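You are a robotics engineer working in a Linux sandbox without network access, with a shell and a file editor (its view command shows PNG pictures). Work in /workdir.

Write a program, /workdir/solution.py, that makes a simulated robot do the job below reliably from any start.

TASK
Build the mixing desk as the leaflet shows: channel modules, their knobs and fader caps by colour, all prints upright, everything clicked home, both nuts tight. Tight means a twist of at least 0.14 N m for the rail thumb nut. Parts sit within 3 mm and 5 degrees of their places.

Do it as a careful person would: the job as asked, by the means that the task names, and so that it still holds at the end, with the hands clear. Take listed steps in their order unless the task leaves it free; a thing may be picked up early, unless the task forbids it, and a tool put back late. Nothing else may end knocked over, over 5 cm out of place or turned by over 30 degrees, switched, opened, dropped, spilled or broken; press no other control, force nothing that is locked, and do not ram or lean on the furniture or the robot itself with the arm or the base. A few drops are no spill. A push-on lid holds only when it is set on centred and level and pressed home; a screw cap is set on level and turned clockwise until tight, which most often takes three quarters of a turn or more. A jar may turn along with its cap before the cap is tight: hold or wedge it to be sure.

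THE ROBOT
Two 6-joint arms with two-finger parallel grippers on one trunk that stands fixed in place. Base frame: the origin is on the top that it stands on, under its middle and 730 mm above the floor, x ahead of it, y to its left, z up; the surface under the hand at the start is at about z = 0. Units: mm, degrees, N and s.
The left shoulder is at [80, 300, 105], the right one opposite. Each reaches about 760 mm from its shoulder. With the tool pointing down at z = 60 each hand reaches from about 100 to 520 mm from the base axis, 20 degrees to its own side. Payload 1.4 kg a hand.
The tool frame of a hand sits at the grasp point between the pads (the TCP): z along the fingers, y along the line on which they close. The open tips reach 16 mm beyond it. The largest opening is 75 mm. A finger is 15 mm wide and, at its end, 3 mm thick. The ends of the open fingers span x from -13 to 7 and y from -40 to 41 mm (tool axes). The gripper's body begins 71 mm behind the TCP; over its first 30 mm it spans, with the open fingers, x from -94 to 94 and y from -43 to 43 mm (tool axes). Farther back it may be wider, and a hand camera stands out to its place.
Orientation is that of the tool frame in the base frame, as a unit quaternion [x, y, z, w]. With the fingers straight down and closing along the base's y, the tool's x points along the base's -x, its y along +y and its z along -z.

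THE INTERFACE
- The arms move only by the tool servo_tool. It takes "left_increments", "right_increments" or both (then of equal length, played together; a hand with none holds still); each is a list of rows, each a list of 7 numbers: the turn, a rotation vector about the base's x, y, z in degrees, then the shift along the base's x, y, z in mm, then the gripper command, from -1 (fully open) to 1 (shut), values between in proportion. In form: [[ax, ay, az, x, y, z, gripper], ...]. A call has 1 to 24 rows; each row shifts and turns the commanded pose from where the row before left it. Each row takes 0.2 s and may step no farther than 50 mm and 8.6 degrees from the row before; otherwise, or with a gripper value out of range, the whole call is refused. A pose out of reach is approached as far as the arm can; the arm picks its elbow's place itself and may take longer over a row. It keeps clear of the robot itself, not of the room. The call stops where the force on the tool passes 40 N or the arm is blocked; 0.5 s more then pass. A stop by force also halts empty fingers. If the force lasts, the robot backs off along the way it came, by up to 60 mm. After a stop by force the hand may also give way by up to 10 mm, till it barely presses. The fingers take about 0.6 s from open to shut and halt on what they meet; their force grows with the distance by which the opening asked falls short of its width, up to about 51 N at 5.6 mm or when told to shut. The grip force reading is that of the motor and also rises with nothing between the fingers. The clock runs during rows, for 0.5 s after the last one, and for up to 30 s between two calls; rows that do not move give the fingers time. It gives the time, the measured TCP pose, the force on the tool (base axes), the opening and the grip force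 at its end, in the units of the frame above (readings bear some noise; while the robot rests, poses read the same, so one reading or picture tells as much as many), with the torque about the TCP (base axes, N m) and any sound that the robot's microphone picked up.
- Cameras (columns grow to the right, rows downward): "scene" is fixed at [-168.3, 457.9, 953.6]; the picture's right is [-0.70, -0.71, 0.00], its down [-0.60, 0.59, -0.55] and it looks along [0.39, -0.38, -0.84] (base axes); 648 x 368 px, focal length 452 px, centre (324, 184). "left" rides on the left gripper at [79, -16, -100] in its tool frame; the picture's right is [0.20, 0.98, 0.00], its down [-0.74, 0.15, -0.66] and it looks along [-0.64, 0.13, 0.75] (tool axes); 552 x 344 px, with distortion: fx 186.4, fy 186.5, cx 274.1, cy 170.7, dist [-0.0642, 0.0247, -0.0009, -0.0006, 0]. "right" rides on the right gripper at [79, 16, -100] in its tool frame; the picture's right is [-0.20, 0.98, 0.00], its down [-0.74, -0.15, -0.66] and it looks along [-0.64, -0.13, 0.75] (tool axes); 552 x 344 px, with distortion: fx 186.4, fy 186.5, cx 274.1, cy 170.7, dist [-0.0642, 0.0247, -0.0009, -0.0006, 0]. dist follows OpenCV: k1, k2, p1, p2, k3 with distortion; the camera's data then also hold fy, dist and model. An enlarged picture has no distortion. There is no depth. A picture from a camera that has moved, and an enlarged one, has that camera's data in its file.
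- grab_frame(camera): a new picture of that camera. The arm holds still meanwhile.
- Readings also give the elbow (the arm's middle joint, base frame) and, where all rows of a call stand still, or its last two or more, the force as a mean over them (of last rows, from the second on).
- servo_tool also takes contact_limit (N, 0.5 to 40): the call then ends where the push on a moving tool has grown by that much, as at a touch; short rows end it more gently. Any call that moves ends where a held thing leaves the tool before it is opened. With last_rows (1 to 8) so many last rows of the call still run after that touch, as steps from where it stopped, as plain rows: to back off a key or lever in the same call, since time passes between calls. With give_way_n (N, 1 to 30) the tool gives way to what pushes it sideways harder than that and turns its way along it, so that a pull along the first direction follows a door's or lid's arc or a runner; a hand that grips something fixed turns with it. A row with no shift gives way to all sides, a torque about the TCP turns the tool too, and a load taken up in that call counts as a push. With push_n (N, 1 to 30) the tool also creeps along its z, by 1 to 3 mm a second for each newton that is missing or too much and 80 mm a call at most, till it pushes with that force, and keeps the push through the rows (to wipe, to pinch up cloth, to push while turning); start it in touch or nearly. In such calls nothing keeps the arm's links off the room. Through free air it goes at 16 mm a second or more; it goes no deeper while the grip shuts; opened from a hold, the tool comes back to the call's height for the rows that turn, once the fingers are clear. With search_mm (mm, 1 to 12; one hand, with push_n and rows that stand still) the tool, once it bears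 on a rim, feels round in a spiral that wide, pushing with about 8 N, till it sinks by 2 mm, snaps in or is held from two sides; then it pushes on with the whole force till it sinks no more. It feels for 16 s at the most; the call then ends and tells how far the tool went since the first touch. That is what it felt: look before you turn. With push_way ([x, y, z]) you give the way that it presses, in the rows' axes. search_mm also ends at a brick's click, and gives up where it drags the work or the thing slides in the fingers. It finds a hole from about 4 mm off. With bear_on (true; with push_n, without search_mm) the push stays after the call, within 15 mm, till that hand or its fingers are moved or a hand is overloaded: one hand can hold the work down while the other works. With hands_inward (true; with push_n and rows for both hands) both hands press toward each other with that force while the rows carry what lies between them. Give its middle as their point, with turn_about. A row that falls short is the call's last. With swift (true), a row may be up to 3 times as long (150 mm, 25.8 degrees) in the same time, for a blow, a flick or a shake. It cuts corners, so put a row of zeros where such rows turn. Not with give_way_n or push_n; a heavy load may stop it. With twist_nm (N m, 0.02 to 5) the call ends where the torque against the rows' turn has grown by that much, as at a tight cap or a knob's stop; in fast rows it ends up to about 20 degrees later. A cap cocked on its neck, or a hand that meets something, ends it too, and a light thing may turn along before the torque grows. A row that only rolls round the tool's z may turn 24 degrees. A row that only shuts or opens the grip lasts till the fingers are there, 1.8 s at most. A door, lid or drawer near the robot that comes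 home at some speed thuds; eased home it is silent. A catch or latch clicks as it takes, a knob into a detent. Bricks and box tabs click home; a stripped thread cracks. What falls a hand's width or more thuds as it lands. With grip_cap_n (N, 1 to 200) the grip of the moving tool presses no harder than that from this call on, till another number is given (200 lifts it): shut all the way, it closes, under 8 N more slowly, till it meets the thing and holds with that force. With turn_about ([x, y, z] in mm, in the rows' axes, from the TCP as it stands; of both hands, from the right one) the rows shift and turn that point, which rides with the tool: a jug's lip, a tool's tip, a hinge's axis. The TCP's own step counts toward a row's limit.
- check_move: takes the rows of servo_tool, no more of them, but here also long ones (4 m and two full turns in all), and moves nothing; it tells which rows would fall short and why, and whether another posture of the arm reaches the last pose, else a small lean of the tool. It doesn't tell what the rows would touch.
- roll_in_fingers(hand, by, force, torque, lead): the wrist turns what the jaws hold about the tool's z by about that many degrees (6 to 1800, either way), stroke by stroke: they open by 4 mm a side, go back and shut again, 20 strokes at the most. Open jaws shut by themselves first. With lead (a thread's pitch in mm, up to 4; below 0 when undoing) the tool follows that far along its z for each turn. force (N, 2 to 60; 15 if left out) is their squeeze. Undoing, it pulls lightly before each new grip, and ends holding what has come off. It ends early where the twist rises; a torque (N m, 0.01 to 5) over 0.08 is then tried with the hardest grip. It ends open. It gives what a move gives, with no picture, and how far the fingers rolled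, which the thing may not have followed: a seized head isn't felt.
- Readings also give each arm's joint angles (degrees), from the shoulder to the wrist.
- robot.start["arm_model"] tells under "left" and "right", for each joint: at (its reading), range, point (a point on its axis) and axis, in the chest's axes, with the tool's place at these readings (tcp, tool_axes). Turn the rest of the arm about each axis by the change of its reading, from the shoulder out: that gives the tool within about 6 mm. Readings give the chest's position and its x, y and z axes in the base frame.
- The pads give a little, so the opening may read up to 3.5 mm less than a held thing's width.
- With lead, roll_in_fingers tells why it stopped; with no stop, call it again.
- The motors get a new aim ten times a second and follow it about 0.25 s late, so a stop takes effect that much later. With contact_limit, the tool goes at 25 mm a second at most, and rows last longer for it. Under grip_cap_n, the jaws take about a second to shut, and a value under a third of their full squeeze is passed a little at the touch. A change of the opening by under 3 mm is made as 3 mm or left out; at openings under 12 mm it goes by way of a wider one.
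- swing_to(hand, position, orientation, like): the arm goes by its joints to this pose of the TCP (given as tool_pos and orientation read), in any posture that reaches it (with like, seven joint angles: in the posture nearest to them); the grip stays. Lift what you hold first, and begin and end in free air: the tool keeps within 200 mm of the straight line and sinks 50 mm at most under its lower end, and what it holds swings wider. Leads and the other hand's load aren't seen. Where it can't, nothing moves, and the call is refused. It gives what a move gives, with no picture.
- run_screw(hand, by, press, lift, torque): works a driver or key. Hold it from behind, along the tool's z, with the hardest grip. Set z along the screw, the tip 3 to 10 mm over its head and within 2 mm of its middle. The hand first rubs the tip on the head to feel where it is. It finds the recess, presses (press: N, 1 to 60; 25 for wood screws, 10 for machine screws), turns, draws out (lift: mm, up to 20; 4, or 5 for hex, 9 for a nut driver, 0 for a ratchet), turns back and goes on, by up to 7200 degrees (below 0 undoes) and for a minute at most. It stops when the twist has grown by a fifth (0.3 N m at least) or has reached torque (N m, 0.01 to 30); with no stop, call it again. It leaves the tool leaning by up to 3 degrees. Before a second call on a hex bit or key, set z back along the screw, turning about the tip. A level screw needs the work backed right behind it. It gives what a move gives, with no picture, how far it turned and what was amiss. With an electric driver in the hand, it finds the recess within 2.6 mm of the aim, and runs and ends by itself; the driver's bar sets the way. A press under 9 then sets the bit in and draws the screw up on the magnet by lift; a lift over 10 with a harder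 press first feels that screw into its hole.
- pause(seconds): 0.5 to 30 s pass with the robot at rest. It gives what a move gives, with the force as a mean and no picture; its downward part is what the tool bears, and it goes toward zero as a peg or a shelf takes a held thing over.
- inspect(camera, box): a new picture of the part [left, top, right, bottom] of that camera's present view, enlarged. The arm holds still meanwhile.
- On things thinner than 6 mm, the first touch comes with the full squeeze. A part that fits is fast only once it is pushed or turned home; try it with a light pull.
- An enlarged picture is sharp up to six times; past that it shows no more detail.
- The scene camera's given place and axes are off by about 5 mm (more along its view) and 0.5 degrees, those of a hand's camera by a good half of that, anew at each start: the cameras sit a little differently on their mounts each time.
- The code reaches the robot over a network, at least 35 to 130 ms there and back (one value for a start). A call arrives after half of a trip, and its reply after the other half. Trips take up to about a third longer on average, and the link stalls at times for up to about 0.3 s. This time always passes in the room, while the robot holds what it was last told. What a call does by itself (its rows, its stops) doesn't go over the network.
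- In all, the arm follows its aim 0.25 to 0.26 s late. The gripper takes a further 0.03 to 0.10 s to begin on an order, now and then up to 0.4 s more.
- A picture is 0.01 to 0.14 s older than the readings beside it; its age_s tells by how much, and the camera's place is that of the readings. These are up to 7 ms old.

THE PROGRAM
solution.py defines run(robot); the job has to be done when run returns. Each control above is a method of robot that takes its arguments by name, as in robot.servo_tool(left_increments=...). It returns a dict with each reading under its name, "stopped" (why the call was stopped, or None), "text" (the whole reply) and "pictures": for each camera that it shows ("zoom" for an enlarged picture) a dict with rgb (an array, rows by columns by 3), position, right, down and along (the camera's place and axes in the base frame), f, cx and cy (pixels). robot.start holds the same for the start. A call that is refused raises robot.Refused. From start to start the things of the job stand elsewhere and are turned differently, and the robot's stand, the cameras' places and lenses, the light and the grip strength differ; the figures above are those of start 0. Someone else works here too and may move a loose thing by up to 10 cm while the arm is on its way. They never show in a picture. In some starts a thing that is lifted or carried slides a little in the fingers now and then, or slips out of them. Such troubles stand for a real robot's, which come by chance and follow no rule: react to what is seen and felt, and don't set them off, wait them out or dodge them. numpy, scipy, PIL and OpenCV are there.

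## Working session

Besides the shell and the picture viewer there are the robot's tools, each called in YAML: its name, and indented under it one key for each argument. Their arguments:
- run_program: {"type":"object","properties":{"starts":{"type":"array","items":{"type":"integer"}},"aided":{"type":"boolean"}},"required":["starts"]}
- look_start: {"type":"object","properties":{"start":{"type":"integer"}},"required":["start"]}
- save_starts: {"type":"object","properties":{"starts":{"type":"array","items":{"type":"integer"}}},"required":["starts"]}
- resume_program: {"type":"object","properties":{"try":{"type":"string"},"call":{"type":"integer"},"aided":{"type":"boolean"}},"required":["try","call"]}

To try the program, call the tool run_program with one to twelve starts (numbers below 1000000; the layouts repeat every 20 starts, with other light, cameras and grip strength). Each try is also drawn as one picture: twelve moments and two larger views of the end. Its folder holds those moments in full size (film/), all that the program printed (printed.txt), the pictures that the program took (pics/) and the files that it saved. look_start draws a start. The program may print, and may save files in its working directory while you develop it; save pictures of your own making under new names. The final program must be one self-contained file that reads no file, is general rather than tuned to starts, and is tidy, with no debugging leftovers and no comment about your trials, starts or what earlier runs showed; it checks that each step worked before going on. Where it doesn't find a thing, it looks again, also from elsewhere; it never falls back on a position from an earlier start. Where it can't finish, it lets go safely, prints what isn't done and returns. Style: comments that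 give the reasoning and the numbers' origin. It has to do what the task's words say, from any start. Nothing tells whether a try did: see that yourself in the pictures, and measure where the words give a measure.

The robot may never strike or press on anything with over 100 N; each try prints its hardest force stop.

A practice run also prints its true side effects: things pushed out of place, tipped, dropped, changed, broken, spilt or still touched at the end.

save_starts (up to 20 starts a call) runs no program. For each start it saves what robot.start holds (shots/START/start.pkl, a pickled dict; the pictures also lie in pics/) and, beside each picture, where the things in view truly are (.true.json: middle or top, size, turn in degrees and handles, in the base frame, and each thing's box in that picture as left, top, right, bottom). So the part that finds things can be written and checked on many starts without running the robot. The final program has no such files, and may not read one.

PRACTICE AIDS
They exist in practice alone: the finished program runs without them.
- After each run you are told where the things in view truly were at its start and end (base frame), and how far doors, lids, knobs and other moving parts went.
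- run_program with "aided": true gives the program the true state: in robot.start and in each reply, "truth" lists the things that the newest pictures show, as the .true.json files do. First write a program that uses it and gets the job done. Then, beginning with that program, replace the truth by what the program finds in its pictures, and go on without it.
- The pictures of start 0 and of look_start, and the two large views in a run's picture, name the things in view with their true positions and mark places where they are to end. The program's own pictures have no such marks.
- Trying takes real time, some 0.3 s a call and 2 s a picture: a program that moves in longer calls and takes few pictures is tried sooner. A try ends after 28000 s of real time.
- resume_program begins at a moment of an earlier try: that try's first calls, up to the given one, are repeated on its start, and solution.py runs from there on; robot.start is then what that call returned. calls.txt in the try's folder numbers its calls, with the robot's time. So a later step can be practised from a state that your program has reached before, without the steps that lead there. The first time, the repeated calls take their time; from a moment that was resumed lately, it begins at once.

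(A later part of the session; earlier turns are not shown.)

```bash
cd /workdir; cat src/55_blobs.py src/60_planner.py src/35_room.py
```

```text
# --------------------------------------------------------------------------
# Searching for parts
# --------------------------------------------------------------------------

# middle: a point at the height of the board that lines up with it; way: its long axis.
Blob = namedtuple("Blob", "tone middle way radius")
# One search after another: how far round the likeliest place, and whether it is thorough.
SEARCHES = ((160, False), (160, True), (2000, True))


def blobs(view, wanted, thorough):
    """Patches of paint, then clusters of edges, that no known thing explains.

    wanted tells which points of the table are of interest. A thorough search
    also looks at what lies on top of known things.
    """
    rows, columns = np.indices(view.size[::-1])
    ground = at_height(view.eye, view.rays(np.c_[columns.ravel(), rows.ravel()]), BOARD)
    ground = ground.reshape(view.rgb.shape)
    free, lines = wanted(ground), np.zeros(ground.shape[:2], np.uint8)
    for shape, T in view.blockers:
        if shape is FURNITURE or thorough and shape.marks:
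            edges = view.edges(shape, T)
            half = edges.across[:, ::-1] * (1, -1) * (norm(edges.gain) * edges.length / 2)[:, None]
            ends = np.stack([edges.pixel - half, edges.pixel + half], 1)
            cv2.polylines(lines, np.rint(ends).astype(np.int32), False, 1, 7)
        else:
            # The robot's own parts are modelled more roughly than the kit.
            margin = disc(3 if shape.marks else 9)
            free &= cv2.dilate(view.covered((s, T) for s in shape.solids), margin) == 0
    masks = {tone: mask & free for tone, mask in view.tones.items()}
    change = np.stack([cv2.Sobel(view.rgb, -1, k, 1 - k) / 8 for k in (0, 1)], -1)
    strength = norm(change).max(-1) / (cv2.blur(view.rgb.mean(-1), (7, 7)) + 20)
    masks[None] = (strength > 1.2 * CLEAR_EDGE) & free & (lines == 0)
    found = []
    for tone, mask in masks.items():
        mask = cv2.morphologyEx(mask.view(np.uint8), cv2.MORPH_CLOSE, disc(2 if tone else 4))
        count, labels = cv2.connectedComponents(cv2.morphologyEx(mask, cv2.MORPH_OPEN, disc(1)))
        for label in range(1, count):
            points = ground[labels == label][:, :2].astype(np.float32)
            middle, sides, angle = cv2.minAreaRect(points)
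            if len(points) >= 15 and min(sides) > 5 and max(sides) > 9:
                found.append(Blob(tone, np.r_[middle, BOARD], angle + 90 * (sides[1] > sides[0]),
                                  np.hypot(*sides) / 2))
    return found


def could_be(part, blob):
    """Whether paint and size allow it. Seen from above, a knob shows hardly any paint."""
    size = blob.radius / part.shape.radius
    if blob.tone:
        return blob.tone == part.tone and 0.35 < size < 2.2
    return ((part.tone not in TONES or isinstance(part, Knob))
            and (0.15 if part.long else 0.5) < size < 2.5)


def guesses(part, blob, view, floor, turns):
    """Poses in which the part, in one of these turns from upright, would make that blob."""
    axis = np.ptp(part.shape.corners, axis=0).argmax()
    ray, poses = unit(blob.middle - view.eye), []
    # Only a piece of a long part may have shown.
    slack = max(part.shape.radius - 15 - blob.radius, 0) * part.long
    shifts = np.linspace(-slack, slack, 1 + 2 * int(slack / 20 + 0.7)) * (slack > 6)
    for R, yaw in itertools.product(turns, range(0, 360, 180 if part.long else 30)):
        R = turn(Z, blob.way - 90 * axis + yaw) @ R
        if all(abs(R - seen @ part.same).max((1, 2)).min() > 0.2 for seen in poses):
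            poses.append(R)
    for R, shift in itertools.product(poses, shifts):
        rise = apply(part.lying(R, np.zeros(3)), part.shape.centre)[2]
        # Near the board's edge it may lie on either level.
        for ground in {floor.ground(view.eye + 7 * aside, ray, rise) for aside in (X, Y, -X, -Y)}:
            middle = at_height(view.eye, ray, ground + rise) + shift * turn(Z, blob.way)[:3, 0]
            yield part.lying(R, np.r_[middle[:2], ground])


def best_fit(part, view, poses):
    """Search roughly from each pose, then fit from the four that promise most."""
    spread, rough = leeway(1.5 + 130 / part.shape.radius, 2.5 + part.shape.radius / 16), []
    for T in poses:
        edges, pivot = view.edges(part.shape, T), apply(T, part.shape.centre)
        if len(edges.pixel) >= 12:
            z, share = search(view, edges, pivot, spread)
            rough.append(((share - 0.2) * edges.weight @ edges.length, nudge(spread @ z, pivot) @ T))
    rough.sort(key=lambda guess: -guess[0])
    fits = [part.marked_down(view, fit([(part.shape, T)], view, spread / 2)) for _, T in rough[:4]]
    return max(fits, key=merit, default=None)


def recognise(view, blob, parts, floor, thorough):
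    """The part that explains the blob best, with its fit. Upright is tried first, then the
    other ways to lie, and for painted parts or in a thorough search also leaning ones."""
    leaning = [turn(axis, angle) for axis in (X, Y) for angle in range(30, 360, 30)]
    stages = (lambda part: part.rests[:part.holder is None], lambda part: part.rests[1:],
              lambda part: leaning * bool(blob.tone or thorough) * (not part.long))
    found = []
    for stage in stages:
        for part in {id(p.shape): p for p in parts[::-1] if could_be(p, blob)}.values():
            best = best_fit(part, view, guesses(part, blob, view, floor, stage(part)))
            if (best and part.credible(view, best, 0.7) and part.wears_its_tone(view, best.T)
                    and weakest_side(view, part.shape, best.T) > 0.42):
                found.append((merit(best), part, best))
        if any(best.score > part.least_score + 0.1 for _, part, best in found):
            break
    return max(found, key=lambda entry: entry[0], default=(0, None, None))[1:]


class Scout(Bench):
    """Finds the loose parts."""

    def missing(self):
        return [part for part in self.parts if part.T is None]

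    def identify(self, arm, view, thorough):
        """Enlarge all that a wide view does not explain and try the missing parts on it.
        Only a thorough search looks on the desk, or for a part outside its holder."""
        def enlarged(point, radius):
            return arm.look(self.things(), point, radius + 15)

        for part in self.missing():
            if part.holder is not None and view.shows_well(place(part.holder)[None] + 20 * Z)[0]:
                zoom = enlarged(apply(part.holder, part.shape.centre), part.shape.radius)
                self.note(arm, part, zoom, fit([(part.shape, part.holder)], zoom, leeway(1, 1.5)),
                          view)
        for blob in blobs(view, self.in_reach, thorough):
            parts = [part for part in self.missing()
                     if could_be(part, blob) and (thorough or part.holder is None)]
            ray = unit(blob.middle - view.eye)
            middle = at_height(view.eye, ray, self.floor.ground(view.eye, ray, 8) + 8)
            if (view.hidden(middle[None])[0] or norm(middle - view.eye) > 450
                    or middle[2] > 0 and not thorough):
                continue
            picture = view
            part, found = recognise(view, blob, [p for p in parts if p.long], self.floor, thorough)
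            short = [p for p in parts if not p.long]
            if short and not part:
                picture = enlarged(middle, max(blob.radius, *(p.shape.radius for p in short)))
                part, found = recognise(picture, blob, short, self.floor, thorough)
            if part:
                self.note(arm, part, picture, found, view)

    def note(self, arm, part, picture, found, view):
        """Take down a part found in a picture, and strike it off the wide view."""
        if part.credible(picture, found, 0.7):
            part.adopt(picture, found, self.floor)
        if part.T is not None and (picture is view or not picture.inside(
                picture.project(apply(part.T, part.shape.corners))).all()):
            self.inspect(arm, part)
        if part.T is not None and self.clashes(part):
            part.forget()
        if part.T is not None:
            view.blockers.append((part.shape, part.T))

    def clashes(self, part):
        """Whether a sighting would put it well inside another thing."""
        points = apply(part.T, part.skin)
        return any((shape.gaps(apply(inv(T), points)) < -4).mean() > 0.15
                   for shape, T in [(DESK, self.desk), *self.placed(but=part)])

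    def survey(self, wanted, centre, size, searches=SEARCHES):
        """Search about a rectangle till the wanted parts are found."""
        def found():
            # A false sighting would keep the true part from being looked for, or hide another.
            for part in self.parts:
                self.confirm(part)
            return set(wanted).isdisjoint(self.missing())

        for margin, thorough in searches:
            for arm, view in self.sweep(centre, size, margin):
                self.identify(arm, view, thorough)
                if set(wanted).isdisjoint(self.missing()) and found():
                    return
            if found():
                return

    def inspect(self, arm, part):
        """Look at a part from where the arm is; forget its place if it is not there."""
        view = arm.look(self.things(but=part), part.middle, part.shape.radius + 12)
        if not part.study(view, self.floor):
            part.forget()
        return part.T is not None

    def confirm(self, part, views=0):
        """Look at a loose part from so many new sides, and on till it is sure."""
        def elsewhere(q, eyes):
            aside = eyes - part.middle
            apart = [angle_between(aside[:, :2], bearing) for bearing in part.bearings]
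            return ((angle_between(aside, Z) - 45) / 12) ** 2 - np.min(apart or [0], 0) / 25

        while part.T is not None and not part.seated and (views > 0 or not part.sure):
            arm, views = self.visit(part.middle, elsewhere, 220, but=part), views - 1
            part.bearings.append(place(arm.camera(arm.q))[:2] - part.middle[:2] if arm else X[:2])
            if arm:
                self.inspect(arm, part)

    def find(self, part):
        """Know where a part is and which way round."""
        self.confirm(part)
        if part.T is None:
            self.survey([part], part.last_seen, (100, 100))
        if part.T is None:
            # It may have been taken for another part of its colour.
            for other in self.parts:
                if other.tone == part.tone and not other.seated:
                    other.forget()
            raise Setback("it is not to be found")


# --------------------------------------------------------------------------
# Choosing how to hold a part, and where to put it down for a better hold
# --------------------------------------------------------------------------

# Each open finger stands so far off the part. The hand comes in and leaves along its
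# fingers by BACK.
FINGER_GAP, BACK = 4.5, 35.0

# Putting a part down on the way costs this much, and as much more each further time.
LAYOVER = 3
# The cost taken for a lie from which no hold leads straight to the seat.
DEAD_END = 18

# Millimetres and degrees kept in hand, since it is not known how a part will sit in the
# fingers, and even less how it will lie once it has been put down.
RESERVE, LYING_RESERVE = 1.5, 4.0

Plan = namedtuple("Plan", "cost arm tool width direct", defaults=(False,))
NO_PLAN = Plan(np.inf, None, None, None)


def open_for(width):
    return np.minimum(np.rint(width + 2 * FINGER_GAP), WIDEST)


def way_out(part, holds):
    """How far the hand has to draw back till its tips have left the part."""
    return np.maximum(BACK, TIP + 8 - apply(inv(holds), part.shape.corners)[..., 2].min(-1))


def backed(tools, by):
    moved = tools.copy()
    moved[..., :3, 3] -= np.asarray(by)[..., None] * tools[..., :3, 2]
    return moved


class Planner(Scout):
    """Costs are on one scale: 1 is as bad as a hand that leans by 30 degrees."""

    def posture_cost(self, arm, tools, *others, reserve=RESERVE):
        """The cost of tool poses, if the arm reaches them and the others that go with them."""
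        q = np.array([arm.joints(T) for T in (tools, *others)])
        spare, lean = spare_range(q).min(0), angle_between(tools[..., :3, 2], -Z)
        # A stretched elbow turns far for a small step outwards.
        cost = ((lean / 30) ** 2 + (np.maximum(8 - spare, 0) / 6) ** 2
                + (np.maximum(60 - q[..., 2].min(0), 0) / 20) ** 2)
        return np.where((spare > reserve) & (lean < 68 - reserve), cost, np.inf)

    def crowding(self, arm, room, tools, widths, reserve=RESERVE):
        """The cost of how near the open hand comes to other things."""
        gaps, openings = np.zeros(len(tools)), open_for(widths)
        for opening in np.unique(openings):
            these = openings == opening
            gaps[these] = arm.clearance(room, arm.joints(tools[these]),
                                        hand_balls(opening, arm.sign))
        return np.where(gaps > reserve - 2, (np.maximum(8 - gaps, 0) / 4) ** 2, np.inf)

    def site(self, arm, room, part, T, holds, toll, reserve=RESERVE):
        """For each hold, the least cost of having the part at T, and the tool's pose for it.

        There the hand comes and goes both empty and, from above, with the part.
        """
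        tools = T @ np.array(part.same)[:, None] @ holds.T
        away = backed(tools, way_out(part, holds.T))
        raised = at(0, 0, part.lift) @ tools
        cost = toll + self.posture_cost(arm, tools, away, raised, reserve=reserve)
        # The clearance takes longest, so only the easiest postures are tried for it.
        order = np.argsort(cost, None)[:np.isfinite(cost).sum()]
        result = np.full(cost.shape, np.inf)
        for batch in np.array_split(order, range(150, len(order), 150)):
            k = np.unravel_index(batch, cost.shape)
            result[k] = cost[k] + np.maximum(*(
                self.crowding(arm, room, T[k], holds.width[k[1]], reserve) for T in (tools, away)))
            if len(batch) and cost[k][-1] > result.min() + 4:
                break
        turns = result.argmin(0), np.arange(len(holds.T))
        return result[turns], tools[turns]

    def seating(self, arm, room, part, holds, reserve=RESERVE):
        """The same for its seat. There a leaning hand pushes less truly, and the camera should
        have a quarter of the desk in the half of its picture that the hand leaves free."""
        tools = part.goal @ np.array(part.same)[:, None] @ holds.T
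        x, y, z = np.moveaxis(apply(inv(tools @ arm.mount) @ self.desk, DESK_TOP[::7]), -1, 0)
        shown = ((abs(x) < 1.3 * z) & (-0.9 * z < y) & (y < 0.2 * z)).mean(-1)
        steep = np.maximum(angle_between(tools[..., :3, 2], -Z) - 30, 0)
        toll = 2 * np.maximum(1 - 4 * shown, 0) + (steep / 13) ** 2
        return self.site(arm, room, part, part.goal, holds, toll, reserve)

    def direct(self, part, T, rooms, seatings, reserve=RESERVE):
        """The best way to take the part from a pose straight to its seat."""
        plans = []
        for arm, room, toll in zip(self.arms, rooms, seatings):
            cost, tools = self.site(arm, room, part, T, part.holds, toll, reserve)
            k = cost.argmin()
            plans.append(Plan(cost[k], arm, tools[k], part.holds.width[k], True))
        return min(plans, key=lambda plan: plan.cost)

    def attitudes(self, arm, part, hold, width):
        """For each rest, the best way to let go of it: cost, rest, and the tool's pose with
        the part's middle over the origin and all just clear of the plane z = 0."""
        hand = hand_balls(open_for(width), arm.sign)
        for rest in part.rests[not part.stands:]:
            options = []
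            for same, lean in itertools.product(part.same, range(0, part.lean + 1, 8)):
                T = part.lying(rest @ same, np.zeros(3))
                middle = apply(T, part.shape.centre)
                upright = swing((T @ hold)[:3, 2], -Z)
                if norm(upright) - lean > 64:
                    continue
                leaned = nudge(np.r_[unit(upright) * min(lean, norm(upright)), 0, 0, 0], middle) @ T
                rise = max(1 - apply(leaned, part.skin)[:, 2].min(),
                           2 - (apply(leaned @ hold, hand[:, :3])[:, 2] - hand[:, 3]).min())
                options.append(((max(norm(upright) - lean, 0) / 35) ** 2 + (lean / 20) ** 2
                                + (rise / 6) ** 2, T, at(0, 0, rise) @ leaned @ hold))
            if options:
                yield min(options, key=lambda option: option[0])

    def onward(self, part, lying, moves, seatings):
        """For each move of a lying part, about what it would then cost to take it to its seat."""
        tools, costs = lying @ np.array(part.same)[:, None] @ part.holds.T, []
        for arm, toll in zip(self.arms, seatings):
            rating = toll + (angle_between(tools[..., :3, 2], -Z) / 25) ** 2
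            k = np.unravel_index(np.argsort(rating, None)[:36:3], rating.shape)
            costs.append(toll[k[1]] + self.posture_cost(arm, moves[:, None] @ tools[k],
                                                        reserve=LYING_RESERVE))
        return np.hstack(costs).min(1)

    def spots(self, arm, room, part, lying, tool, width, seatings):
        """Free, flat places to let go in that attitude, as costs and moves from the origin.
        Those come first from which the way on is easy."""
        points = np.mgrid[-280:120:25, -560:561:25, :1].reshape(3, -1).T.astype(float)
        points[:, 2] = room.height_at(points)
        points = points[(points[:, 2] <= BOARD + 1) & (room.gaps(points + 16 * Z, np.zeros(1)) > 24)]
        moves = np.array([at(point) for point in points])[:, None] @ turn(Z, np.arange(0, 360, 30))
        moves = moves.reshape(-1, 4, 4)
        tools = moves @ tool
        cost = self.posture_cost(arm, tools, backed(tools, BACK), at(0, 0, part.lift) @ tools)
        cost += ((norm((place(moves) - place(arm.stand))[:, :2]) - 330) / 200) ** 2
        best = np.argsort(cost)[:min(np.isfinite(cost).sum(), 1200)]
        onward = np.minimum(self.onward(part, lying, moves[best], seatings), DEAD_END)
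        # Leave room for the fingers all round, and for a part that tumbles or rolls.
        outline = apply(lying, part.skin)[::5] * (1, 1, 0)
        outline = np.vstack([outline, outline + 14 * unit(outline)])
        for k in best[np.argsort(cost[best] + onward)]:
            if np.ptp(room.height_at(apply(moves[k], outline))) < 1:
                crowding = self.crowding(arm, room, tools[k][None], np.array([width]))[0]
                if np.isfinite(crowding):
                    yield cost[k] + crowding / 4, moves[k]

    def layover(self, arm, part, hold, width, rooms, seatings):
        """Where to put down a part so held that the next hold serves better."""
        room, best = rooms[self.arms.index(arm)], NO_PLAN
        for cost, lying, tool in sorted(self.attitudes(arm, part, hold, width), key=lambda a: a[0]):
            cost += LAYOVER * (part.layovers + 1)
            spots = self.spots(arm, room, part, lying, tool, width, seatings)
            for more, move in itertools.islice(spots, 0, 16 * (cost < best.cost), 5):
                # Failing a way on to the seat, a lie nearer to upright is a gain.
                if cost + more < best.cost:
                    onward = self.direct(part, move @ lying, rooms, seatings, LYING_RESERVE).cost
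                    onward = min(onward, DEAD_END + angle_between(lying[:3, 2], Z) / 6)
                    if cost + more + onward < best.cost:
                        best = Plan(cost + more + onward, arm, move @ tool, width)
        return best

    def outlook(self, part, whim):
        """Each arm's room, and its costs of seating the part by each hold. With a whim, chance
        has a say, so that a hold that has failed is not chosen again and again."""
        rooms = [self.room(arm, but=part) for arm in self.arms]
        return rooms, [self.seating(arm, room, part, part.holds)[0] + part.holds.cost
                       + whim * self.chance.exponential(1, len(part.holds.T))
                       for arm, room in zip(self.arms, rooms)]

    def choose(self, part, whim):
        """The arm and the tool's pose to pick the part up with."""
        rooms, seatings = self.outlook(part, whim)
        best, holds = self.direct(part, part.T, rooms, seatings), part.holds
        if best.cost < LAYOVER * (part.layovers + 1) + 2:
            return best
        offers = []
        for arm, room in zip(self.arms, rooms):
            toll = holds.cost + whim * self.chance.exponential(1, len(holds.T))
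            cost, tools = self.site(arm, room, part, part.T, holds, toll)
            for k in np.argsort(cost)[:min(24, np.isfinite(cost).sum())]:
                # A first, quick rating: by how far from upright the part would then lie.
                gains = [more + angle_between(lying[:3, 2], Z) / 15
                         for more, lying, _ in self.attitudes(arm, part, holds.T[k], holds.width[k])]
                offers.append((cost[k] + min(gains, default=np.inf), cost[k], arm, tools[k], k))
        for _, cost, arm, tool, k in sorted(offers, key=lambda offer: offer[0])[:3]:
            cost += self.layover(arm, part, holds.T[k], holds.width[k], rooms, seatings).cost
            if cost < best.cost:
                best = Plan(cost, arm, tool, holds.width[k])
        if not np.isfinite(best.cost):
            raise Setback("no hand can get at it")
        return best


# --------------------------------------------------------------------------
# What is in the way
# --------------------------------------------------------------------------

def disc(radius):
    return cv2.getStructuringElement(cv2.MORPH_ELLIPSE, (2 * radius + 1, 2 * radius + 1))


def at_height(eye, rays, z):
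    return eye + rays * ((z - eye[2]) / np.minimum(rays[..., 2:], -1e-3))


class Room:
    """The height of everything on the table, as a map of 2 mm cells."""

    CELL, CORNER, CELLS = 2.0, np.array([-520.0, -900.0]), np.array([450, 900])
    # The map is also kept with everything grown sideways by so many cells.
    GROWTH = np.array([0, 1, 2, 4, 7, 12, 20, 28, 36])

    def __init__(self, items, under=None):
        self.height = under.height.copy() if under else np.full(self.CELLS, TABLE, np.float32)
        for shape, T in items:
            for solid in shape.solids:
                self.add(solid, T)

    def cells(self, points):
        index = np.rint((points[..., :2] - self.CORNER) / self.CELL).astype(int)
        return tuple(np.moveaxis(np.clip(index, 0, self.CELLS - 1), -1, 0))

    def add(self, solid, T):
        corners = apply(T, solid.corners)
        rows, columns = (np.arange(index[0], index[1] + 1) for index in
                         self.cells(np.array([corners.min(0) - 4, corners.max(0) + 4])))
        normals = solid.normals @ T[:3, :3].T
        # Half a cell is added sideways, so that thin things fall on one.
        offsets = solid.offsets + normals @ place(T) + norm(normals[:, :2]) * self.CELL / 2
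        x, y = self.CORNER[0] + self.CELL * rows, self.CORNER[1] + self.CELL * columns
        rise = np.where(abs(normals[:, 2]) < 1e-6, 1e-6, normals[:, 2])
        z = (offsets - x[:, None, None] * normals[:, 0] - y[:, None] * normals[:, 1]) / rise
        top, bottom = z[..., rise > 0].min(-1), z[..., rise < 0].max(-1)
        window = np.ix_(rows, columns)
        self.height[window] = np.maximum(self.height[window], np.where(top > bottom, top, TABLE))

    def height_at(self, points):
        return self.height[self.cells(points)]

    def grown(self):
        maps = [self.height]
        for by in np.diff(self.GROWTH):
            maps.append(cv2.dilate(maps[-1], disc(by)))
        return np.stack(maps, -1)

    def gaps(self, points, radii):
        """The clearance of balls. Heights are known better than places and count double."""
        above = (points[..., 2] - radii).astype(np.float32)[..., None]
        beside = ((self.GROWTH + 0.5) * self.CELL - radii[:, None]).astype(np.float32)
        return np.minimum(2 * (above - self.grown[self.cells(points)]), beside).max(-1)

    def ground(self, eye, ray, rise):
        """The height of what a thing lies on whose middle is on the ray, so far above it."""
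        points = at_height(eye, ray, np.arange(60, TABLE - 1, -2)[:, None] + rise)
        heights = self.height_at(points)
        height = heights[np.argmax(heights >= points[:, 2] - rise - 0.1)]
        # Parts lie between the racks' bars and beside the block rather than on them.
        return height if height > BLOCK_TOP + 1 else min(height, BOARD)

    def shows(self, points, eyes):
        """Whether nothing stands between points and eyes, but for the first 20 mm."""
        way = eyes - points
        ray = np.linspace(points + 20 * unit(way), points + 0.8 * way, 40)
        return (ray[..., 2] > self.height_at(ray)).all(0)
```

```bash
cd /workdir; grep -A6 RECHECK runs/028_*/log.txt | cut -c1-170 | grep -v snapshot | head -70; cat dev/load.py; cat tools/show.sh
```

```text
runs/028_start81/log.txt:[ 2236 c706] RECHECK
runs/028_start81/log.txt-[ 2236 c706] STROKE left 12 lean 30
runs/028_start81/log.txt-[ 2245 c710]   desk 710 0.67 903 [-0.3  0.1 -0.  -0.8  1.3 -0.4]
runs/028_start81/log.txt-[ 2245 c710]   on desk left nut 0.77 [ 1.   0.2 -0.6] tilt 0.5
runs/028_start81/log.txt-[ 2245 c710] HOME left nut True
runs/028_start81/log.txt-[ 2263 c717]   wind False step 11 12 T 0.02 F [-4.1  1.5 -0.5] open 19.5
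runs/028_start81/log.txt-[ 2272 c721] STOPPED stopped in row 3 (left hand): the torque grew by the amount asked; the commanded pose is now the measured one
--
runs/028_start83/log.txt:[ 2220 c775] RECHECK
runs/028_start83/log.txt-[ 2220 c775] STROKE left 12 lean 30
runs/028_start83/log.txt-[ 2229 c780]   desk 780 0.71 836 [-0.2  0.3 -0.  -1.1  0.4 -0.6]
runs/028_start83/log.txt-[ 2229 c780]   on desk left nut 0.82 [ 0.8 -0.1 -0.1] tilt 0.3
runs/028_start83/log.txt-[ 2229 c780] HOME left nut True
runs/028_start83/log.txt-[ 2241 c784]   wind True step 11 12 T 0.4 F [-0.7 -1.   0.8] open 20.1
runs/028_start83/log.txt-[ 2247 c788]   desk 788 0.73 877 [-0.1  0.  -0.1 -1.  -1.1  0.3]
--
runs/028_start84/log.txt:[ 1738 c535] RECHECK
runs/028_start84/log.txt-[ 1738 c535] STROKE left 15 lean 20
runs/028_start84/log.txt-[ 1741 c537]   desk 537 0.86 1221 [-0.   0.2 -0.  -0.1 -0.1 -0. ]
runs/028_start84/log.txt-[ 1741 c537]   on desk left nut 0.89 [ 0.   0.2 -0.3] tilt 1.0
runs/028_start84/log.txt-[ 1741 c537] HOME left nut True
runs/028_start84/log.txt-[ 1757 c542]   wind True step 14 15 T 0.32 F [-0.8  1.2  0.4] open 20.1
runs/028_start84/log.txt-[ 1763 c546]   desk 546 0.84 1220 [ 0.   0.2 -0.1  0.2 -0.4 -0.5]
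--
runs/028_start86/log.txt:[ 2581 c684] RECHECK
runs/028_start86/log.txt-[ 2581 c684] STROKE left 14 lean 30
runs/028_start86/log.txt-[ 2593 c688]   desk 688 0.74 998 [-0.2 -0.   0.2  0.2  2.3  0.6]
runs/028_start86/log.txt-[ 2593 c688]   on desk left nut 0.74 [ 1.1  0.1 -0.5] tilt 0.6
runs/028_start86/log.txt-[ 2593 c688] HOME left nut True
runs/028_start86/log.txt-[ 2618 c693]   wind True step 13 14 T 0.63 F [-2.9  1.7  1.2] open 19.2
runs/028_start86/log.txt-[ 2626 c697]   desk 697 0.70 943 [-0.2  0.2 -0.1 -0.9 -1.  -0.4]
--
runs/028_start88/log.txt:[ 1993 c621] RECHECK
runs/028_start88/log.txt-[ 1993 c621] STROKE left 13 lean 20
runs/028_start88/log.txt-[ 2004 c626]   desk 626 0.79 992 [-0.2 -0.2 -0.  -0.2  1.2  0.2]
runs/028_start88/log.txt-[ 2004 c626]   on desk left nut 0.91 [ 0.7  0.1 -0.2] tilt 1.1
runs/028_start88/log.txt-[ 2004 c626] HOME left nut True
runs/028_start88/log.txt-[ 2021 c632]   wind True step 12 13 T 0.47 F [-4.   1.1 -0.6] open 19.1
runs/028_start88/log.txt-[ 2028 c636]   desk 636 0.78 949 [-0.1  0.  -0.3 -0.8 -0.7 -0.4]
--
runs/028_start89/log.txt:[ 1706 c484] RECHECK
runs/028_start89/log.txt-[ 1706 c484] STROKE left 21 lean 0
runs/028_start89/log.txt-[ 1710 c486]   desk 486 0.81 2104 [-0.   0.1 -0.  -0.2  0.2  0.8]
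runs/028_start89/log.txt-[ 1710 c486]   on desk left nut 0.84 [ 0.4 -0.5 -0. ] tilt 0.7
runs/028_start89/log.txt-[ 1710 c486] HOME left nut True
runs/028_start89/log.txt-[ 1735 c490]   wind True step 20 21 T 0.4 F [ 2.1 -1.8  1.1] open 19.0
runs/028_start89/log.txt-[ 1744 c494]   desk 494 0.82 2100 [-0.   0.1 -0.  -0.  -0.4  0.3]
--
runs/028_start91/log.txt:[ 1792 c520] RECHECK
runs/028_start91/log.txt-[ 1792 c520] STROKE left 21 lean 0
runs/028_start91/log.txt-[ 1795 c522]   desk 522 0.75 1931 [ 0.2  0.3  0.   0.6 -1.   0. ]
runs/028_start91/log.txt-[ 1795 c522]   on desk left nut 0.89 [-0.2 -0.4  0. ] tilt 0.9
runs/028_start91/log.txt-[ 1795 c522] HOME left nut True
runs/028_start91/log.txt-[ 1818 c527]   wind True step 20 21 T 0.61 F [ 1.4 -2.4  3. ] open 19.8
runs/028_start91/log.txt-[ 1827 c531]   desk 531 0.75 1908 [ 0.1  0.2 -0.1  0.1 -0.2 -0.2]
--
runs/028_start93/log.txt:[ 1893 c530] RECHECK
runs/028_start93/log.txt-[ 1893 c530] STROKE left 20 lean 0
runs/028_start93/log.txt-[ 1896 c532]   desk 532 0.72 1934 [ 0.  -0.   0.  -0.1  0.   0.5]
runs/028_start93/log.txt-[ 1896 c532]   on desk left nut 0.80 [-0.  -0.9  0.2] tilt 1.5
runs/028_start93/log.txt-[ 1896 c532] HOME left nut True
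runs/028_start93/log.txt-[ 1917 c536] STOPPED stopped in row 21 (left hand): the held thing left the tool; the commanded pose is now the measured one
runs/028_start93/log.txt-[ 1917 c536]   wind False step 19 20 T 0.04 F [ 0.7  0.9 -0.3] open 0.0
--
runs/028_start94/log.txt:[ 2393 c862] RECHECK
runs/028_start94/log.txt-[ 2393 c862] STROKE right 20 lean 0
runs/028_start94/log.txt-[ 2396 c864]   desk 864 0.77 1955 [-0.1  0.  -0.1 -1.  -0.1  0.6]
runs/028_start94/log.txt-[ 2396 c864]   on desk left nut 0.66 [ 0.1 -0.1 -0.2] tilt 2.4
runs/028_start94/log.txt-[ 2396 c864] HOME left nut True
runs/028_start94/log.txt-[ 2422 c870]   wind False step 19 20 T 0.29 F [2.1 0.  3.1] open 20.4
from core import *
def numbers(run): return sorted(int(os.path.basename(f)[:4]) for f in glob.glob(f'/workdir/runs/{run}/v/*.pkl'))
def load(run,n,blockers=()):
    d=pickle.load(open(f'/workdir/runs/{run}/v/{n:04d}.pkl','rb'))
    if 'png' in d: im=cv2.imdecode(d['png'],1)
    else: im=cv2.imread([x for x in sorted(glob.glob(f'/workdir/runs/{run}/pics/*.png')) if '/000_' not in x][numbers(run).index(n)])
    p=dict(d['pic'],rgb=im[...,::-1]);v=View(p,d['T'],[*blockers,(UPPER_ARM,d['frames'][1]),(hand_shape(round(d['opening']+1)),d['frames'][5])]);v.rgb/=d.get('cast',1);v.d=d;v.n=n;v.picture=p;return v
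def bench(run,parts=()):
    s=int(run.split('start')[1])
    class Rb: start=pickle.load(open(f'/workdir/shots/{s%20}/start.pkl','rb'))
    b=Planner(Rb,list(parts))
    for n in numbers(run):
        d=pickle.load(open(f'/workdir/runs/{run}/v/{n:04d}.pkl','rb'));a=b.arms[d['arm']=='right'];a.errors,a.stand,a.mount=d['errors'],d['stand'],d['mount'];a.cast=d.get('cast',np.ones(3))
    b.furnish();return b
def show_blobs(v,B,sc=1):
    im=draw(v,[],sc)
    for bl in B:
        u=v.project(bl.middle)*sc;r=bl.radius*v.focal[0]/((bl.middle-v.eye)@v.T[:3,2])*sc
        cv2.circle(im,u.astype(int),int(r),{'red':(0,0,255),'green':(0,255,0),'blue':(255,0,0),'yellow':(0,255,255),'orange':(0,128,255),None:(255,0,255)}[bl.tone],1)
    return im
def job_at(run,n):
    d=pickle.load(open(f'/workdir/runs/{run}/s/{n:04d}.pkl','rb'))
    class Rb: Refused=KeyError;start=pickle.load(open(f"/workdir/shots/{int(run.split('start')[1])%20}/start.pkl",'rb'))
    job=Job(Rb)
    for a,x in zip(job.arms,d['arms']): a.__dict__.update(x)
    for p,x in zip(job.parts,d['parts']): p.__dict__.update(x)
    job.__dict__.update(d['job']);job.arm=d['arm'] and job.arms[d['arm']=='right'];job.furnish();return job
def named(job,name): return [p for p in job.parts if p.name==name][0]
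#!/bin/bash
# show.sh RUN from to
awk -v a=$2 -v b=$3 '{n=$0; sub(/^\[ *[0-9]+ c/,"",n); n=n+0} n>=a&&n<=b' /workdir/runs/$1/log.txt | grep -v "${4:- load\|study\|snap\| desk [0-9]}" | sed 's/^\[ *[0-9]* //' | cut -c1-170
```

```bash
cd /workdir; for s in 81 83 84 86 88 89 91 93 94 95 97 98; do echo "== $s"; awk '/RECHECK/{f=1} f&&/choose/{exit} f' runs/028_start$s/log.txt | grep "wind\|STOP\|PRINT" | cut -c1-130; done; echo; echo first tighten 93; grep -n "wind\|STROKE\|RECHECK\|HOME.*nut" runs/028_start93/log.txt | cut -c1-140
```

```text
== 81
[ 2263 c717]   wind False step 11 12 T 0.02 F [-4.1  1.5 -0.5] open 19.5
[ 2272 c721] STOPPED stopped in row 3 (left hand): the torque grew by the amount asked; the commanded pose is now the measured one
[ 2276 c722]   wind True step 1 12 T 0.45 F [ 0.5 -1.8  3.6] open 19.3
== 83
[ 2241 c784]   wind True step 11 12 T 0.4 F [-0.7 -1.   0.8] open 20.1
== 84
[ 1757 c542]   wind True step 14 15 T 0.32 F [-0.8  1.2  0.4] open 20.1
== 86
[ 2618 c693]   wind True step 13 14 T 0.63 F [-2.9  1.7  1.2] open 19.2
== 88
[ 2021 c632]   wind True step 12 13 T 0.47 F [-4.   1.1 -0.6] open 19.1
== 89
[ 1735 c490]   wind True step 20 21 T 0.4 F [ 2.1 -1.8  1.1] open 19.0
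== 91
[ 1818 c527]   wind True step 20 21 T 0.61 F [ 1.4 -2.4  3. ] open 19.8
== 93
[ 1917 c536] STOPPED stopped in row 21 (left hand): the held thing left the tool; the commanded pose is now the measured one
[ 1917 c536]   wind False step 19 20 T 0.04 F [ 0.7  0.9 -0.3] open 0.0
[ 1928 c540] STOPPED stopped in row 4 (left hand): the torque grew by the amount asked; the commanded pose is now the measured one
[ 1932 c541]   wind True step 2 20 T 0.51 F [-2.6 -0.1  0.4] open 19.1
== 94
[ 2422 c870]   wind False step 19 20 T 0.29 F [2.1 0.  3.1] open 20.4
[ 2434 c874] STOPPED stopped in row 3 (right hand): the torque grew by the amount asked; the commanded pose is now the measured on
[ 2451 c877]   wind True step 3 20 T 0.49 F [-0.9 -0.3 -0.2] open 20.0
== 95
[ 2233 c638]   wind False step 13 14 T 0.24 F [-1.9  0.6 -0.7] open 19.0
[ 2241 c642] STOPPED stopped in row 3 (left hand): the torque grew by the amount asked; the commanded pose is now the measured one
[ 2249 c644]   wind True step 2 14 T 0.39 F [ 0.6 -0.  -0.3] open 19.5
== 97
[ 1741 c495]   wind True step 20 21 T 0.37 F [ 1.  -0.2  2.5] open 20.2
== 98
[ 1850 c511]   wind True step 11 12 T 0.34 F [ 3.1 -2.8  4.6] open 19.1

first tighten 93
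164:[  938 c327] HOME left nut True
165:[  938 c327] STROKE left 20 lean 0
168:[  952 c331] HOME left nut True
170:[ 1035 c351]   wind False step 19 20 T 0.04 F [ 0.2 -1.7  2.7] open 20.3
171:[ 1063 c355]   wind False step 19 20 T -0.02 F [ 0.9 -0.4  3.8] open 20.2
172:[ 1091 c359]   wind False step 19 20 T -0.01 F [-1.   0.3  1.9] open 19.8
173:[ 1122 c363]   wind False step 19 20 T 0.02 F [-0.6 -0.2  2.4] open 19.1
174:[ 1148 c367]   wind False step 19 20 T 0.02 F [ 0.6 -0.4  3.4] open 19.1
175:[ 1175 c371]   wind False step 19 20 T 0.0 F [-2.   0.8  1. ] open 19.1
176:[ 1206 c375]   wind False step 19 20 T -0.02 F [-0.1  0.1  5.2] open 19.1
177:[ 1236 c379]   wind False step 19 20 T 0.03 F [ 1.5 -0.4  2.8] open 19.1
178:[ 1270 c383]   wind False step 19 20 T 0.02 F [ 1.2 -1.5  3.1] open 19.0
180:[ 1316 c388]   wind False step 19 20 T 0.1 F [ 0.2 -0.1 -0.5] open 19.0
182:[ 1391 c401]   wind True step 9 20 T 0.37 F [1.3 1.3 0.9] open 19.0
185:[ 1399 c405] HOME left nut True
211:[ 1496 c443] HOME right nut True
212:[ 1496 c443] STROKE left 13 lean 20
215:[ 1509 c448] HOME right nut True
217:[ 1547 c457]   wind False step 12 13 T 0.02 F [-1.   0.3 -0.5] open 20.4
218:[ 1569 c461]   wind False step 12 13 T 0.01 F [ 2.5 -1.6  5.6] open 19.8
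219:[ 1588 c465]   wind False step 12 13 T 0.03 F [ 2.8 -2.9  4.5] open 19.1
220:[ 1614 c469]   wind False step 12 13 T 0.03 F [ 2.3 -0.5  6. ] open 19.0
221:[ 1638 c473]   wind False step 12 13 T 0.02 F [-2.4  0.9  2.1] open 19.1
222:[ 1655 c477]   wind False step 12 13 T -0.02 F [ 1.  -0.5  8.5] open 19.1
223:[ 1675 c481]   wind False step 12 13 T -0.02 F [-1.4  0.1  2.7] open 19.1
224:[ 1696 c485]   wind False step 12 13 T 0.03 F [-1.7  1.9  0.8] open 19.9
225:[ 1717 c489]   wind False step 12 13 T 0.03 F [-2.3  2.7  0. ] open 20.3
226:[ 1735 c493]   wind False step 12 13 T 0.0 F [ 1.1 -0.4  2.6] open 20.2
227:[ 1754 c497]   wind False step 12 13 T 0.05 F [-0.3 -0.4  2.3] open 19.0
228:[ 1773 c501]   wind False step 12 13 T 0.03 F [-1.9  0.5  0.3] open 19.0
229:[ 1791 c505]   wind False step 12 13 T 0.05 F [-3.8  1.7 -0.8] open 19.0
230:[ 1806 c509]   wind False step 12 13 T 0.02 F [-2.1  1.1 -0.2] open 19.0
231:[ 1824 c513]   wind False step 12 13 T 0.0 F [-1.8 -0.   2.5] open 19.0
233:[ 1847 c517]   wind False step 12 13 T -0.02 F [ 2.  -1.6  2.6] open 19.0
235:[ 1885 c526]   wind True step 7 13 T 0.31 F [-0.9 -0.1  0.7] open 19.0
238:[ 1893 c530] HOME right nut True
239:[ 1893 c530] RECHECK
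240:[ 1893 c530] STROKE left 20 lean 0
243:[ 1896 c532] HOME left nut True
245:[ 1917 c536]   wind False step 19 20 T 0.04 F [ 0.7  0.9 -0.3] open 0.0
247:[ 1932 c541]   wind True step 2 20 T 0.51 F [-2.6 -0.1  0.4] open 19.1
250:[ 1938 c545] HOME left nut True
```

```bash
cd /workdir; cat src/40_arm.py
```

```text
# --------------------------------------------------------------------------
# The arms
# --------------------------------------------------------------------------

# Axes, links and ranges as in robot.start["arm_model"]. The joints are waist,
# shoulder, elbow, wrist pitch, wrist side tilt and roll.
AXES = (Z, Y, Y, Y, X, Z)
LINKS = (at(20, 0, 0), at(0, 0, 264), at(-60, 0, 245), at(0, 0, 74), HERE, at(44, 0, 166.3))
LOWEST, HIGHEST = np.array([[-148, -88, 16, -88, -88, -118], [148, 118, 175, 88, 88, 118]])
SHOULDER = np.eye(6)[1]
# Drawn in, with the fingers down and as high as the wrist then allows.
TUCKED = np.array([0.0, 0, 92, 85, 0, 0])
WIDEST, TIP = 75.0, 16.0
UPPER_ARM = Shape([box((-50, 50), (-50, 50), (-300, 50))], pitch=400)
# What the readings miss, as standard deviations: the joints' zeros, their sag
# under the hand's weight, the pose of the arm's foot and the camera's mount.
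ERRORS = np.array([0.1, 2, 2, 3, 3, 3] + [0.3] * 6 + [1, 1, 4, 30, 30, 12] + [0.5] * 3 + [2.5] * 3)
# What even the calibrated readings miss: backlash and the links' bending.
PLAY = leeway(0.12, 0.5)
# Degrees by which each joint gives way to 1 N m, as read while pressing.
SOFTNESS = np.array([0.15, 0.12, 0.17, 4, 4, 4])


def chain(q):
    """The frames of shoulder, elbow, wrist, knuckle (twice) and tool, from the arm's foot."""
    links = (turn(axis, q[..., i]) @ LINKS[i] for i, axis in enumerate(AXES))
    return list(itertools.accumulate(links, np.matmul))


def solve(T):
    """The joint angles for tool poses given from the arm's foot; nan where there are none."""
    knuckle = apply(T, -place(LINKS[5]))
    waist = np.arctan2(knuckle[..., 1], knuckle[..., 0])
    M = turn(Z, -np.degrees(waist)) @ T
    pitch = np.arctan2(M[..., 0, 2], M[..., 2, 2]) % (2 * np.pi)
    out, up = norm(knuckle[..., :2]) - 20 - 74 * np.sin(pitch), knuckle[..., 2] - 74 * np.cos(pitch)
    upper, fore = 264, np.hypot(245, 60)
    with np.errstate(invalid="ignore"):
        bend = np.arccos((out ** 2 + up ** 2 - upper ** 2 - fore ** 2) / (2 * upper * fore))
    shoulder = np.arctan2(out, up) - np.arctan2(fore * np.sin(bend), upper + fore * np.cos(bend))
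    elbow = bend + np.arctan2(60, 245)
    side, roll = np.arcsin(np.clip(-M[..., 1, 2], -1, 1)), np.arctan2(M[..., 1, 0], M[..., 1, 1])
    return np.degrees(np.stack([waist, shoulder, elbow, pitch - shoulder - elbow, side, roll], -1))


def spare_range(q):
    """Degrees to the nearest end of a joint's range; negative out of reach."""
    return np.nan_to_num(np.minimum(q - LOWEST, HIGHEST - q).min(-1), nan=-99)


def levers(q, point):
    """About each joint, the lever of a downward force on a point of the tool."""
    frames = chain(q)
    point = apply(frames[5], point)
    return np.stack([dot(np.cross(Z, point - place(F)), F[..., :3, :3] @ axis)
                     for F, axis in zip([HERE] + frames, AXES)], -1)


def loads(q):
    """The levers of the hand's weight, each as a share of a long one."""
    return levers(q, (-29, 0, -96)) / (1, 400, 300, 150, 70, 15)


@functools.cache
def hand_shape(opening):
    """Fingers, body and drive in the tool frame."""
    # z, back edge, inner and outer face of a finger, from its tip to its root.
    levels = ((TIP, -4.9, 0, 2.5), (-9.6, -26.4, 0.6, 7.5), (-38, -51, 2.2, 19.6),
              (-49.3, -74, 2.9, 24.4), (-62, -96, 2, 27))
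    rings = [[rectangle((back, 7), sorted(side * (opening / 2 + t) for t in faces), z)
              for side in (-1, 1)] for z, back, *faces in levels]
    solids = [Solid(root, tip) for tips, roots in zip(rings, rings[1:])
              for tip, root in zip(tips, roots)]
    solids += [box((-97, 9), (-44, 44), (-88, -62)), drum((31, 31), (-166, -88), (-44, 0), 8)]
    return Shape(solids, pitch=50)


def balls(points, radius):
    return np.c_[points, np.full(len(points), radius)]


@functools.cache
def hand_balls(opening, sign):
    """The hand as rows of x, y, z and radius, densest at the fingertips."""
    solids = hand_shape(opening).solids
    camera = np.array([87, -18 * sign, -110])
    return np.vstack([balls(s.skin(4), 0) for s in solids[:2]]
                     + [balls(s.skin(12), 2) for s in solids[2:4]]
                     + [balls(s.skin(20), 7) for s in solids[4:]]
                     + [balls(np.linspace((-20, 0, -130), camera, 6), 14), balls([camera], 24)])


@functools.cache
def lookouts():
    """Joint angles that hold the hand, pointing more or less down, above all parts."""
    low, high = np.array([[-115, -25, 35, 45, -35, -112], [115, 55, 130, 85, 35, 112]])
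    q = np.random.default_rng(0).uniform(low, high, (60000, 6))
    T = chain(q)[5]
    return q[(abs(T[:, 2, 3] - 95) < 55) & (T[:, 2, 2] < -0.72) & (norm(T[:, :2, 3]) > 130)][:6000]


def camera_pose(picture):
    axes = np.c_[picture["right"], picture["down"], picture["along"]]
    return at(picture["position"]) @ nudge(np.r_[rotvec(axes), 0, 0, 0])


class Arm:
    """One arm: its readings, its calibration against the desk and its moves.

    Joint angles are always readings or commands; poses are always true ones.
    """

    def __init__(self, robot, name):
        self.robot, self.name, self.sign = robot, name, 1 if name == "left" else -1
        self.foot = self.stand = at(60, 300 * self.sign, 105)
        self.errors, self.doubt, self.sightings = np.zeros(24), np.diag(ERRORS), []
        # What the last picture of the desk says is still amiss just where the hand is.
        self.shift, self.clicks = HERE, 0
        self.note(robot.start)
        self.aim, self.span, self.load = self.q, WIDEST, np.zeros((0, 4))
        self.lens, self.cast = robot.start["pictures"][name], np.ones(3)
        self.mount = inv(self.foot @ chain(self.q)[5]) @ camera_pose(self.lens)

    def note(self, reply):
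        def reading(what):
            return np.array(reply[f"{self.name}_{what}"], float)

        j, mirror = reading("joint angles"), -self.sign
        q = np.array([mirror * j[0], j[1], j[3], j[4], mirror * (j[5] - 90), mirror * j[6]])
        # The tool's place is given more finely than the angles are.
        T = chain(q)[5]
        finer = solve(at(reading("tool_pos") - place(self.foot @ T)) @ T)
        self.q = finer if abs(finer - q).max() < 0.5 else q
        self.opening = float(reading("opening"))
        self.force, self.torque = (self.stand[:3, :3] @ reading(r) for r in ("ft_force", "torque"))

    def ask(self, tool, **arguments):
        """Call the robot and count the clicks that it has heard."""
        try:
            reply = tool(**arguments)
        except self.robot.Refused as why:
            raise Setback(f"the {self.name} arm refused: {why}") from None
        sounds = [line for line in reply["text"].splitlines() if line.startswith("heard")]
        self.clicks += any("snap" in line or "click" in line for line in sounds)
        return reply

    # Where the arm truly is

    def base(self, errors):
        return self.shift @ nudge(errors[12:18], place(self.stand)) @ self.stand

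    def frames(self, q, errors=None):
        e = self.errors if errors is None else errors
        base = self.base(e)
        return [base @ F for F in chain(q + e[:6] + e[6:12] * loads(q))]

    def camera(self, q, errors=None):
        e = self.errors if errors is None else errors
        return self.frames(q, e)[5] @ self.mount @ nudge(e[18:])

    def joints(self, T):
        q = solve(inv(self.base(self.errors)) @ T) - self.errors[:6]
        return q - self.errors[6:12] * loads(q)

    @property
    def tool(self):
        return self.frames(self.q)[5]

    def misses(self, q, seen, errors):
        """The steps by which desks seen from the camera lie off the true one, and their
        slopes against the errors."""
        def steps(e):
            desk = self.camera(q, e) @ seen
            return np.concatenate([rotvec(desk), place(desk)], -1)

        now = steps(errors)
        return now, np.stack([steps(errors + 0.01 * e) - now for e in np.eye(24)], -1) * 100

    def spread(self):
        """How far the desk may seem to lie off its place in a picture taken now."""
        J = self.misses(self.q, inv(self.camera(self.q)), self.errors)[1] @ self.doubt
        return np.linalg.cholesky(J @ J.T + 4 * PLAY ** 2)

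    def learn(self, view, desk):
        """Add a fit of the desk and estimate the errors anew from all fits so far."""
        self.shift = HERE
        scatter = inv(desk.information + 1e-4 * np.eye(6)) + PLAY ** 2
        self.sightings.append((self.q, inv(view.T) @ desk.T, inv(np.linalg.cholesky(scatter))))
        q, seen, whiten = (np.array(column) for column in zip(*self.sightings))
        trust = np.ones(len(q))
        for _ in range(3):
            miss, slope = self.misses(q, seen, self.errors)
            J = (whiten @ slope * trust[:, None, None]).reshape(-1, 24) * ERRORS
            miss = dot(whiten, miss[:, None])
            doubt = inv(J.T @ J + np.eye(24))
            change = -doubt @ (J.T @ (miss * trust[:, None]).ravel() + self.errors / ERRORS)
            self.errors = self.errors + ERRORS * change
            # A fit that disagrees with the rest by over four deviations counts less.
            left = miss + (whiten @ slope) @ (ERRORS * change)
            trust = 1 / np.sqrt(1 + dot(left, left) / 16)
        self.doubt = ERRORS[:, None] * np.linalg.cholesky(doubt)

    def anchor(self, view, desk):
        """Take the hand to be just where a fit of the desk, made in this posture, puts it."""
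        self.shift = inv(desk.T) @ view.T @ inv(self.camera(self.q)) @ self.shift

    # Pictures

    def look(self, blockers, point=None, radius=0.0):
        """The whole view, or as large a one as shows a ball about the point."""
        T = self.camera(self.q)
        frames = self.frames(self.q)
        blockers = [*blockers, (UPPER_ARM, frames[1]),
                    (hand_shape(round(self.opening + 1)), frames[5])]
        view = View(self.lens, T)
        half = view.size / 2
        zoom = 1 if point is None else half[1] * norm(point - view.eye) / view.focal[1] / radius
        if zoom < 1.1:
            picture = self.ask(self.robot.grab_frame, camera=self.name)["pictures"][self.name]
        else:
            half = half / min(zoom, 6)
            middle = np.clip(view.project(point), half, view.size - half)
            window = np.r_[middle - half, middle + half].tolist()
            picture = self.ask(self.robot.inspect, camera=self.name, box=window)["pictures"]["zoom"]
        view = View(picture, T, blockers)
        view.rgb /= self.cast
        return view

    # Moves

    def clearance(self, room, q, hand):
        """The least gap between the room and the forearm or the balls that ride on the tool,
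        or between those and the upper arm."""
        frames = self.frames(q)
        elbow, wrist, knuckle = (place(F) for F in frames[1:4])
        links = np.concatenate([np.linspace(elbow, wrist, 7, axis=-2),
                                np.linspace(wrist, knuckle, 3, axis=-2)], -2)
        points = np.concatenate([apply(frames[5], hand[:, :3]), links], -2)
        own = apply(inv(frames[1]) @ frames[5], hand[:, :3])
        own[..., 2] -= np.clip(own[..., 2], -264, 0)
        return np.minimum(room.gaps(points, np.r_[hand[:, 3], np.full(10, 42)]).min(-1),
                          (norm(own) - hand[:, 3] - 40).min(-1))

    def play(self, path, rest=1, **options):
        """Command a list of joint angles row by row, then so many rows of rest."""
        path = np.vstack([self.aim, *path, *[path[-1]] * rest])
        T = chain(path)[5]
        rows = np.c_[rotvec(T[1:] @ inv(T[:-1])), np.diff(place(T), axis=0),
                     np.full(len(T) - 1, 1 - 2 * self.span / WIDEST)].round(4)
        for first in range(0, len(rows), 24):
            options[f"{self.name}_increments"] = rows[first:first + 24].tolist()
            reply = self.ask(self.robot.servo_tool, **options)
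            self.note(reply)
            self.aim = self.q if reply["stopped"] else path[min(first + 24, len(rows))]
            if reply["stopped"]:
                raise Setback(reply["stopped"])

    def glide(self, T, pace=10, gain=1.0, **options):
        """Move the tool straight to a pose nearby, by so many mm a row.

        The command moves by what is left to go, so that repeated calls take up
        the few mm by which the joints' friction holds the tool back.
        """
        now = self.tool
        step = gain * step_of(T @ inv(now), place(now))
        count = int(1 + max(norm(step[:3]) / 6, norm(step[3:]) / pace))
        line = [nudge(step * k / count, place(now)) @ now for k in range(count + 1)]
        q = self.joints(np.array(line))
        path = self.aim + q[1:] - q[0]
        if spare_range(path).min() < -1.5:
            raise Setback(f"the {self.name} arm cannot reach")
        self.play(path, **options)

    def settle(self, T, tolerance):
        """Glide on till the readings put the fingertips where T has them."""
        for _ in range(4):
            if norm(apply(self.tool, TIP * Z) - apply(T, TIP * Z)) < tolerance:
                break
            self.glide(T, gain=0.85)

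    def lower(self, by):
        self.glide(at(0, 0, -by) @ self.tool)

    def bear(self, force, point=TIP * Z):
        """Press straight down with a point of the tool that is in touch with something.

        The wrist is so soft that a hand which is merely sent downwards pushes along
        the line from wrist to fingertips: that cocks a part and shoves the desk. So
        each joint is commanded ahead of its reading by just its share of the force.
        """
        aim = self.q + SOFTNESS * levers(self.q, point) * force / 1000
        self.play(stepped([self.aim, np.clip(aim, LOWEST - 1.5, HIGHEST + 1.5)], 20, 6)[1:])

    def relax(self):
        """Take back all push. The links spring back too, so it takes two goes."""
        for _ in range(2):
            self.bear(0)

    def grip(self, span):
        self.span = float(np.clip(span, 0, WIDEST))
        self.play([self.aim])

    def follow(self, corners, pace=35):
        """Go through joint angles in free air, by so many mm a row."""
        self.play(stepped([self.aim, *corners], pace, 7.5)[1:])
        # At rest the joints stand about where they are commanded. Leaning towards
        # their readings mends what is not known of the command after a stop.
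        self.aim = (self.aim + self.q) / 2

    def waypoints(self, ends):
        """The two ends of a way, the same raised or drawn in, and lookouts between them."""
        tucked = np.c_[ends[:, 0], np.tile(TUCKED[1:], (2, 1))]
        detours = norm(lookouts()[:, None] - ends).sum(1)
        stops = np.vstack([*(ends - lift * SHOULDER for lift in (0, 5, 12, 22)),
                           self.joints(at(0, 0, 30) @ self.frames(ends)[5]),
                           tucked, tucked - 20 * SHOULDER,
                           lookouts()[np.argsort(detours)[:1500:50]]])
        return stops[spare_range(stops) >= min(spare_range(ends).min(), 0)]

    def travel(self, room, goal):
        """Go to the joint angles by the shortest way that stays clear. The legs between
        waypoints are checked only as they come into question."""
        if spare_range(goal) < -1.5:
            raise Setback(f"the {self.name} arm cannot reach")
        hand = np.vstack([hand_balls(round(max(self.opening, self.span)), self.sign), self.load])
        ends = np.array([self.aim, goal])
        tight, tips = self.clearance(room, ends, hand), place(self.frames(ends)[5])
        stops, lack, least = self.waypoints(ends), {}, {}
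        cost = norm(stops[:, None] - stops) + 3
        while True:
            before, legs = shortest_path(cost, indices=0, return_predecessors=True)[1], [(1, 1)]
            while legs[0][0]:
                legs.insert(0, (before[legs[0][0]], legs[0][0]))
            legs.pop()
            if set(legs) <= set(lack):
                break
            for leg in set(legs) - set(lack):
                path = stepped(stops[list(leg)], 10, 4)
                gaps = self.clearance(room, path, hand)
                # 24 mm allow for corners cut at speed; near its ends a way may be as tight as they.
                need = (tight - 3 + norm(place(self.frames(path)[5])[:, None] - tips) / 4).min(1)
                lack[leg], least[leg] = max((np.minimum(need, 24) - gaps).max(), 0), gaps.min()
                cost[leg] += 10 * lack[leg] + 3 * lack[leg] ** 2
        if min(map(least.get, legs)) < min(tight.min() - 5, 2):
            raise Setback(f"the {self.name} arm finds no clear way")
        self.shift = HERE
        self.follow([stops[k] for _, k in legs], 35 if max(map(lack.get, legs)) < 8 else 10)


def stepped(corners, shift, angle):
    """A path through joint angles with steps of the tool of at most so many mm and degrees."""
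    path = [corners[0]]
    for a, b in zip(corners, corners[1:]):
        T = chain(np.linspace(a, b, 13))[5]
        steps = 12 * max(norm(np.diff(place(T), axis=0)).max() / shift,
                         norm(rotvec(T[1:] @ inv(T[:-1]))).max() / angle)
        path += list(np.linspace(a, b, int(np.ceil(steps - 1e-6)) + 1)[1:])
    return np.array(path + [corners[-1]] * (len(path) == 1))
```

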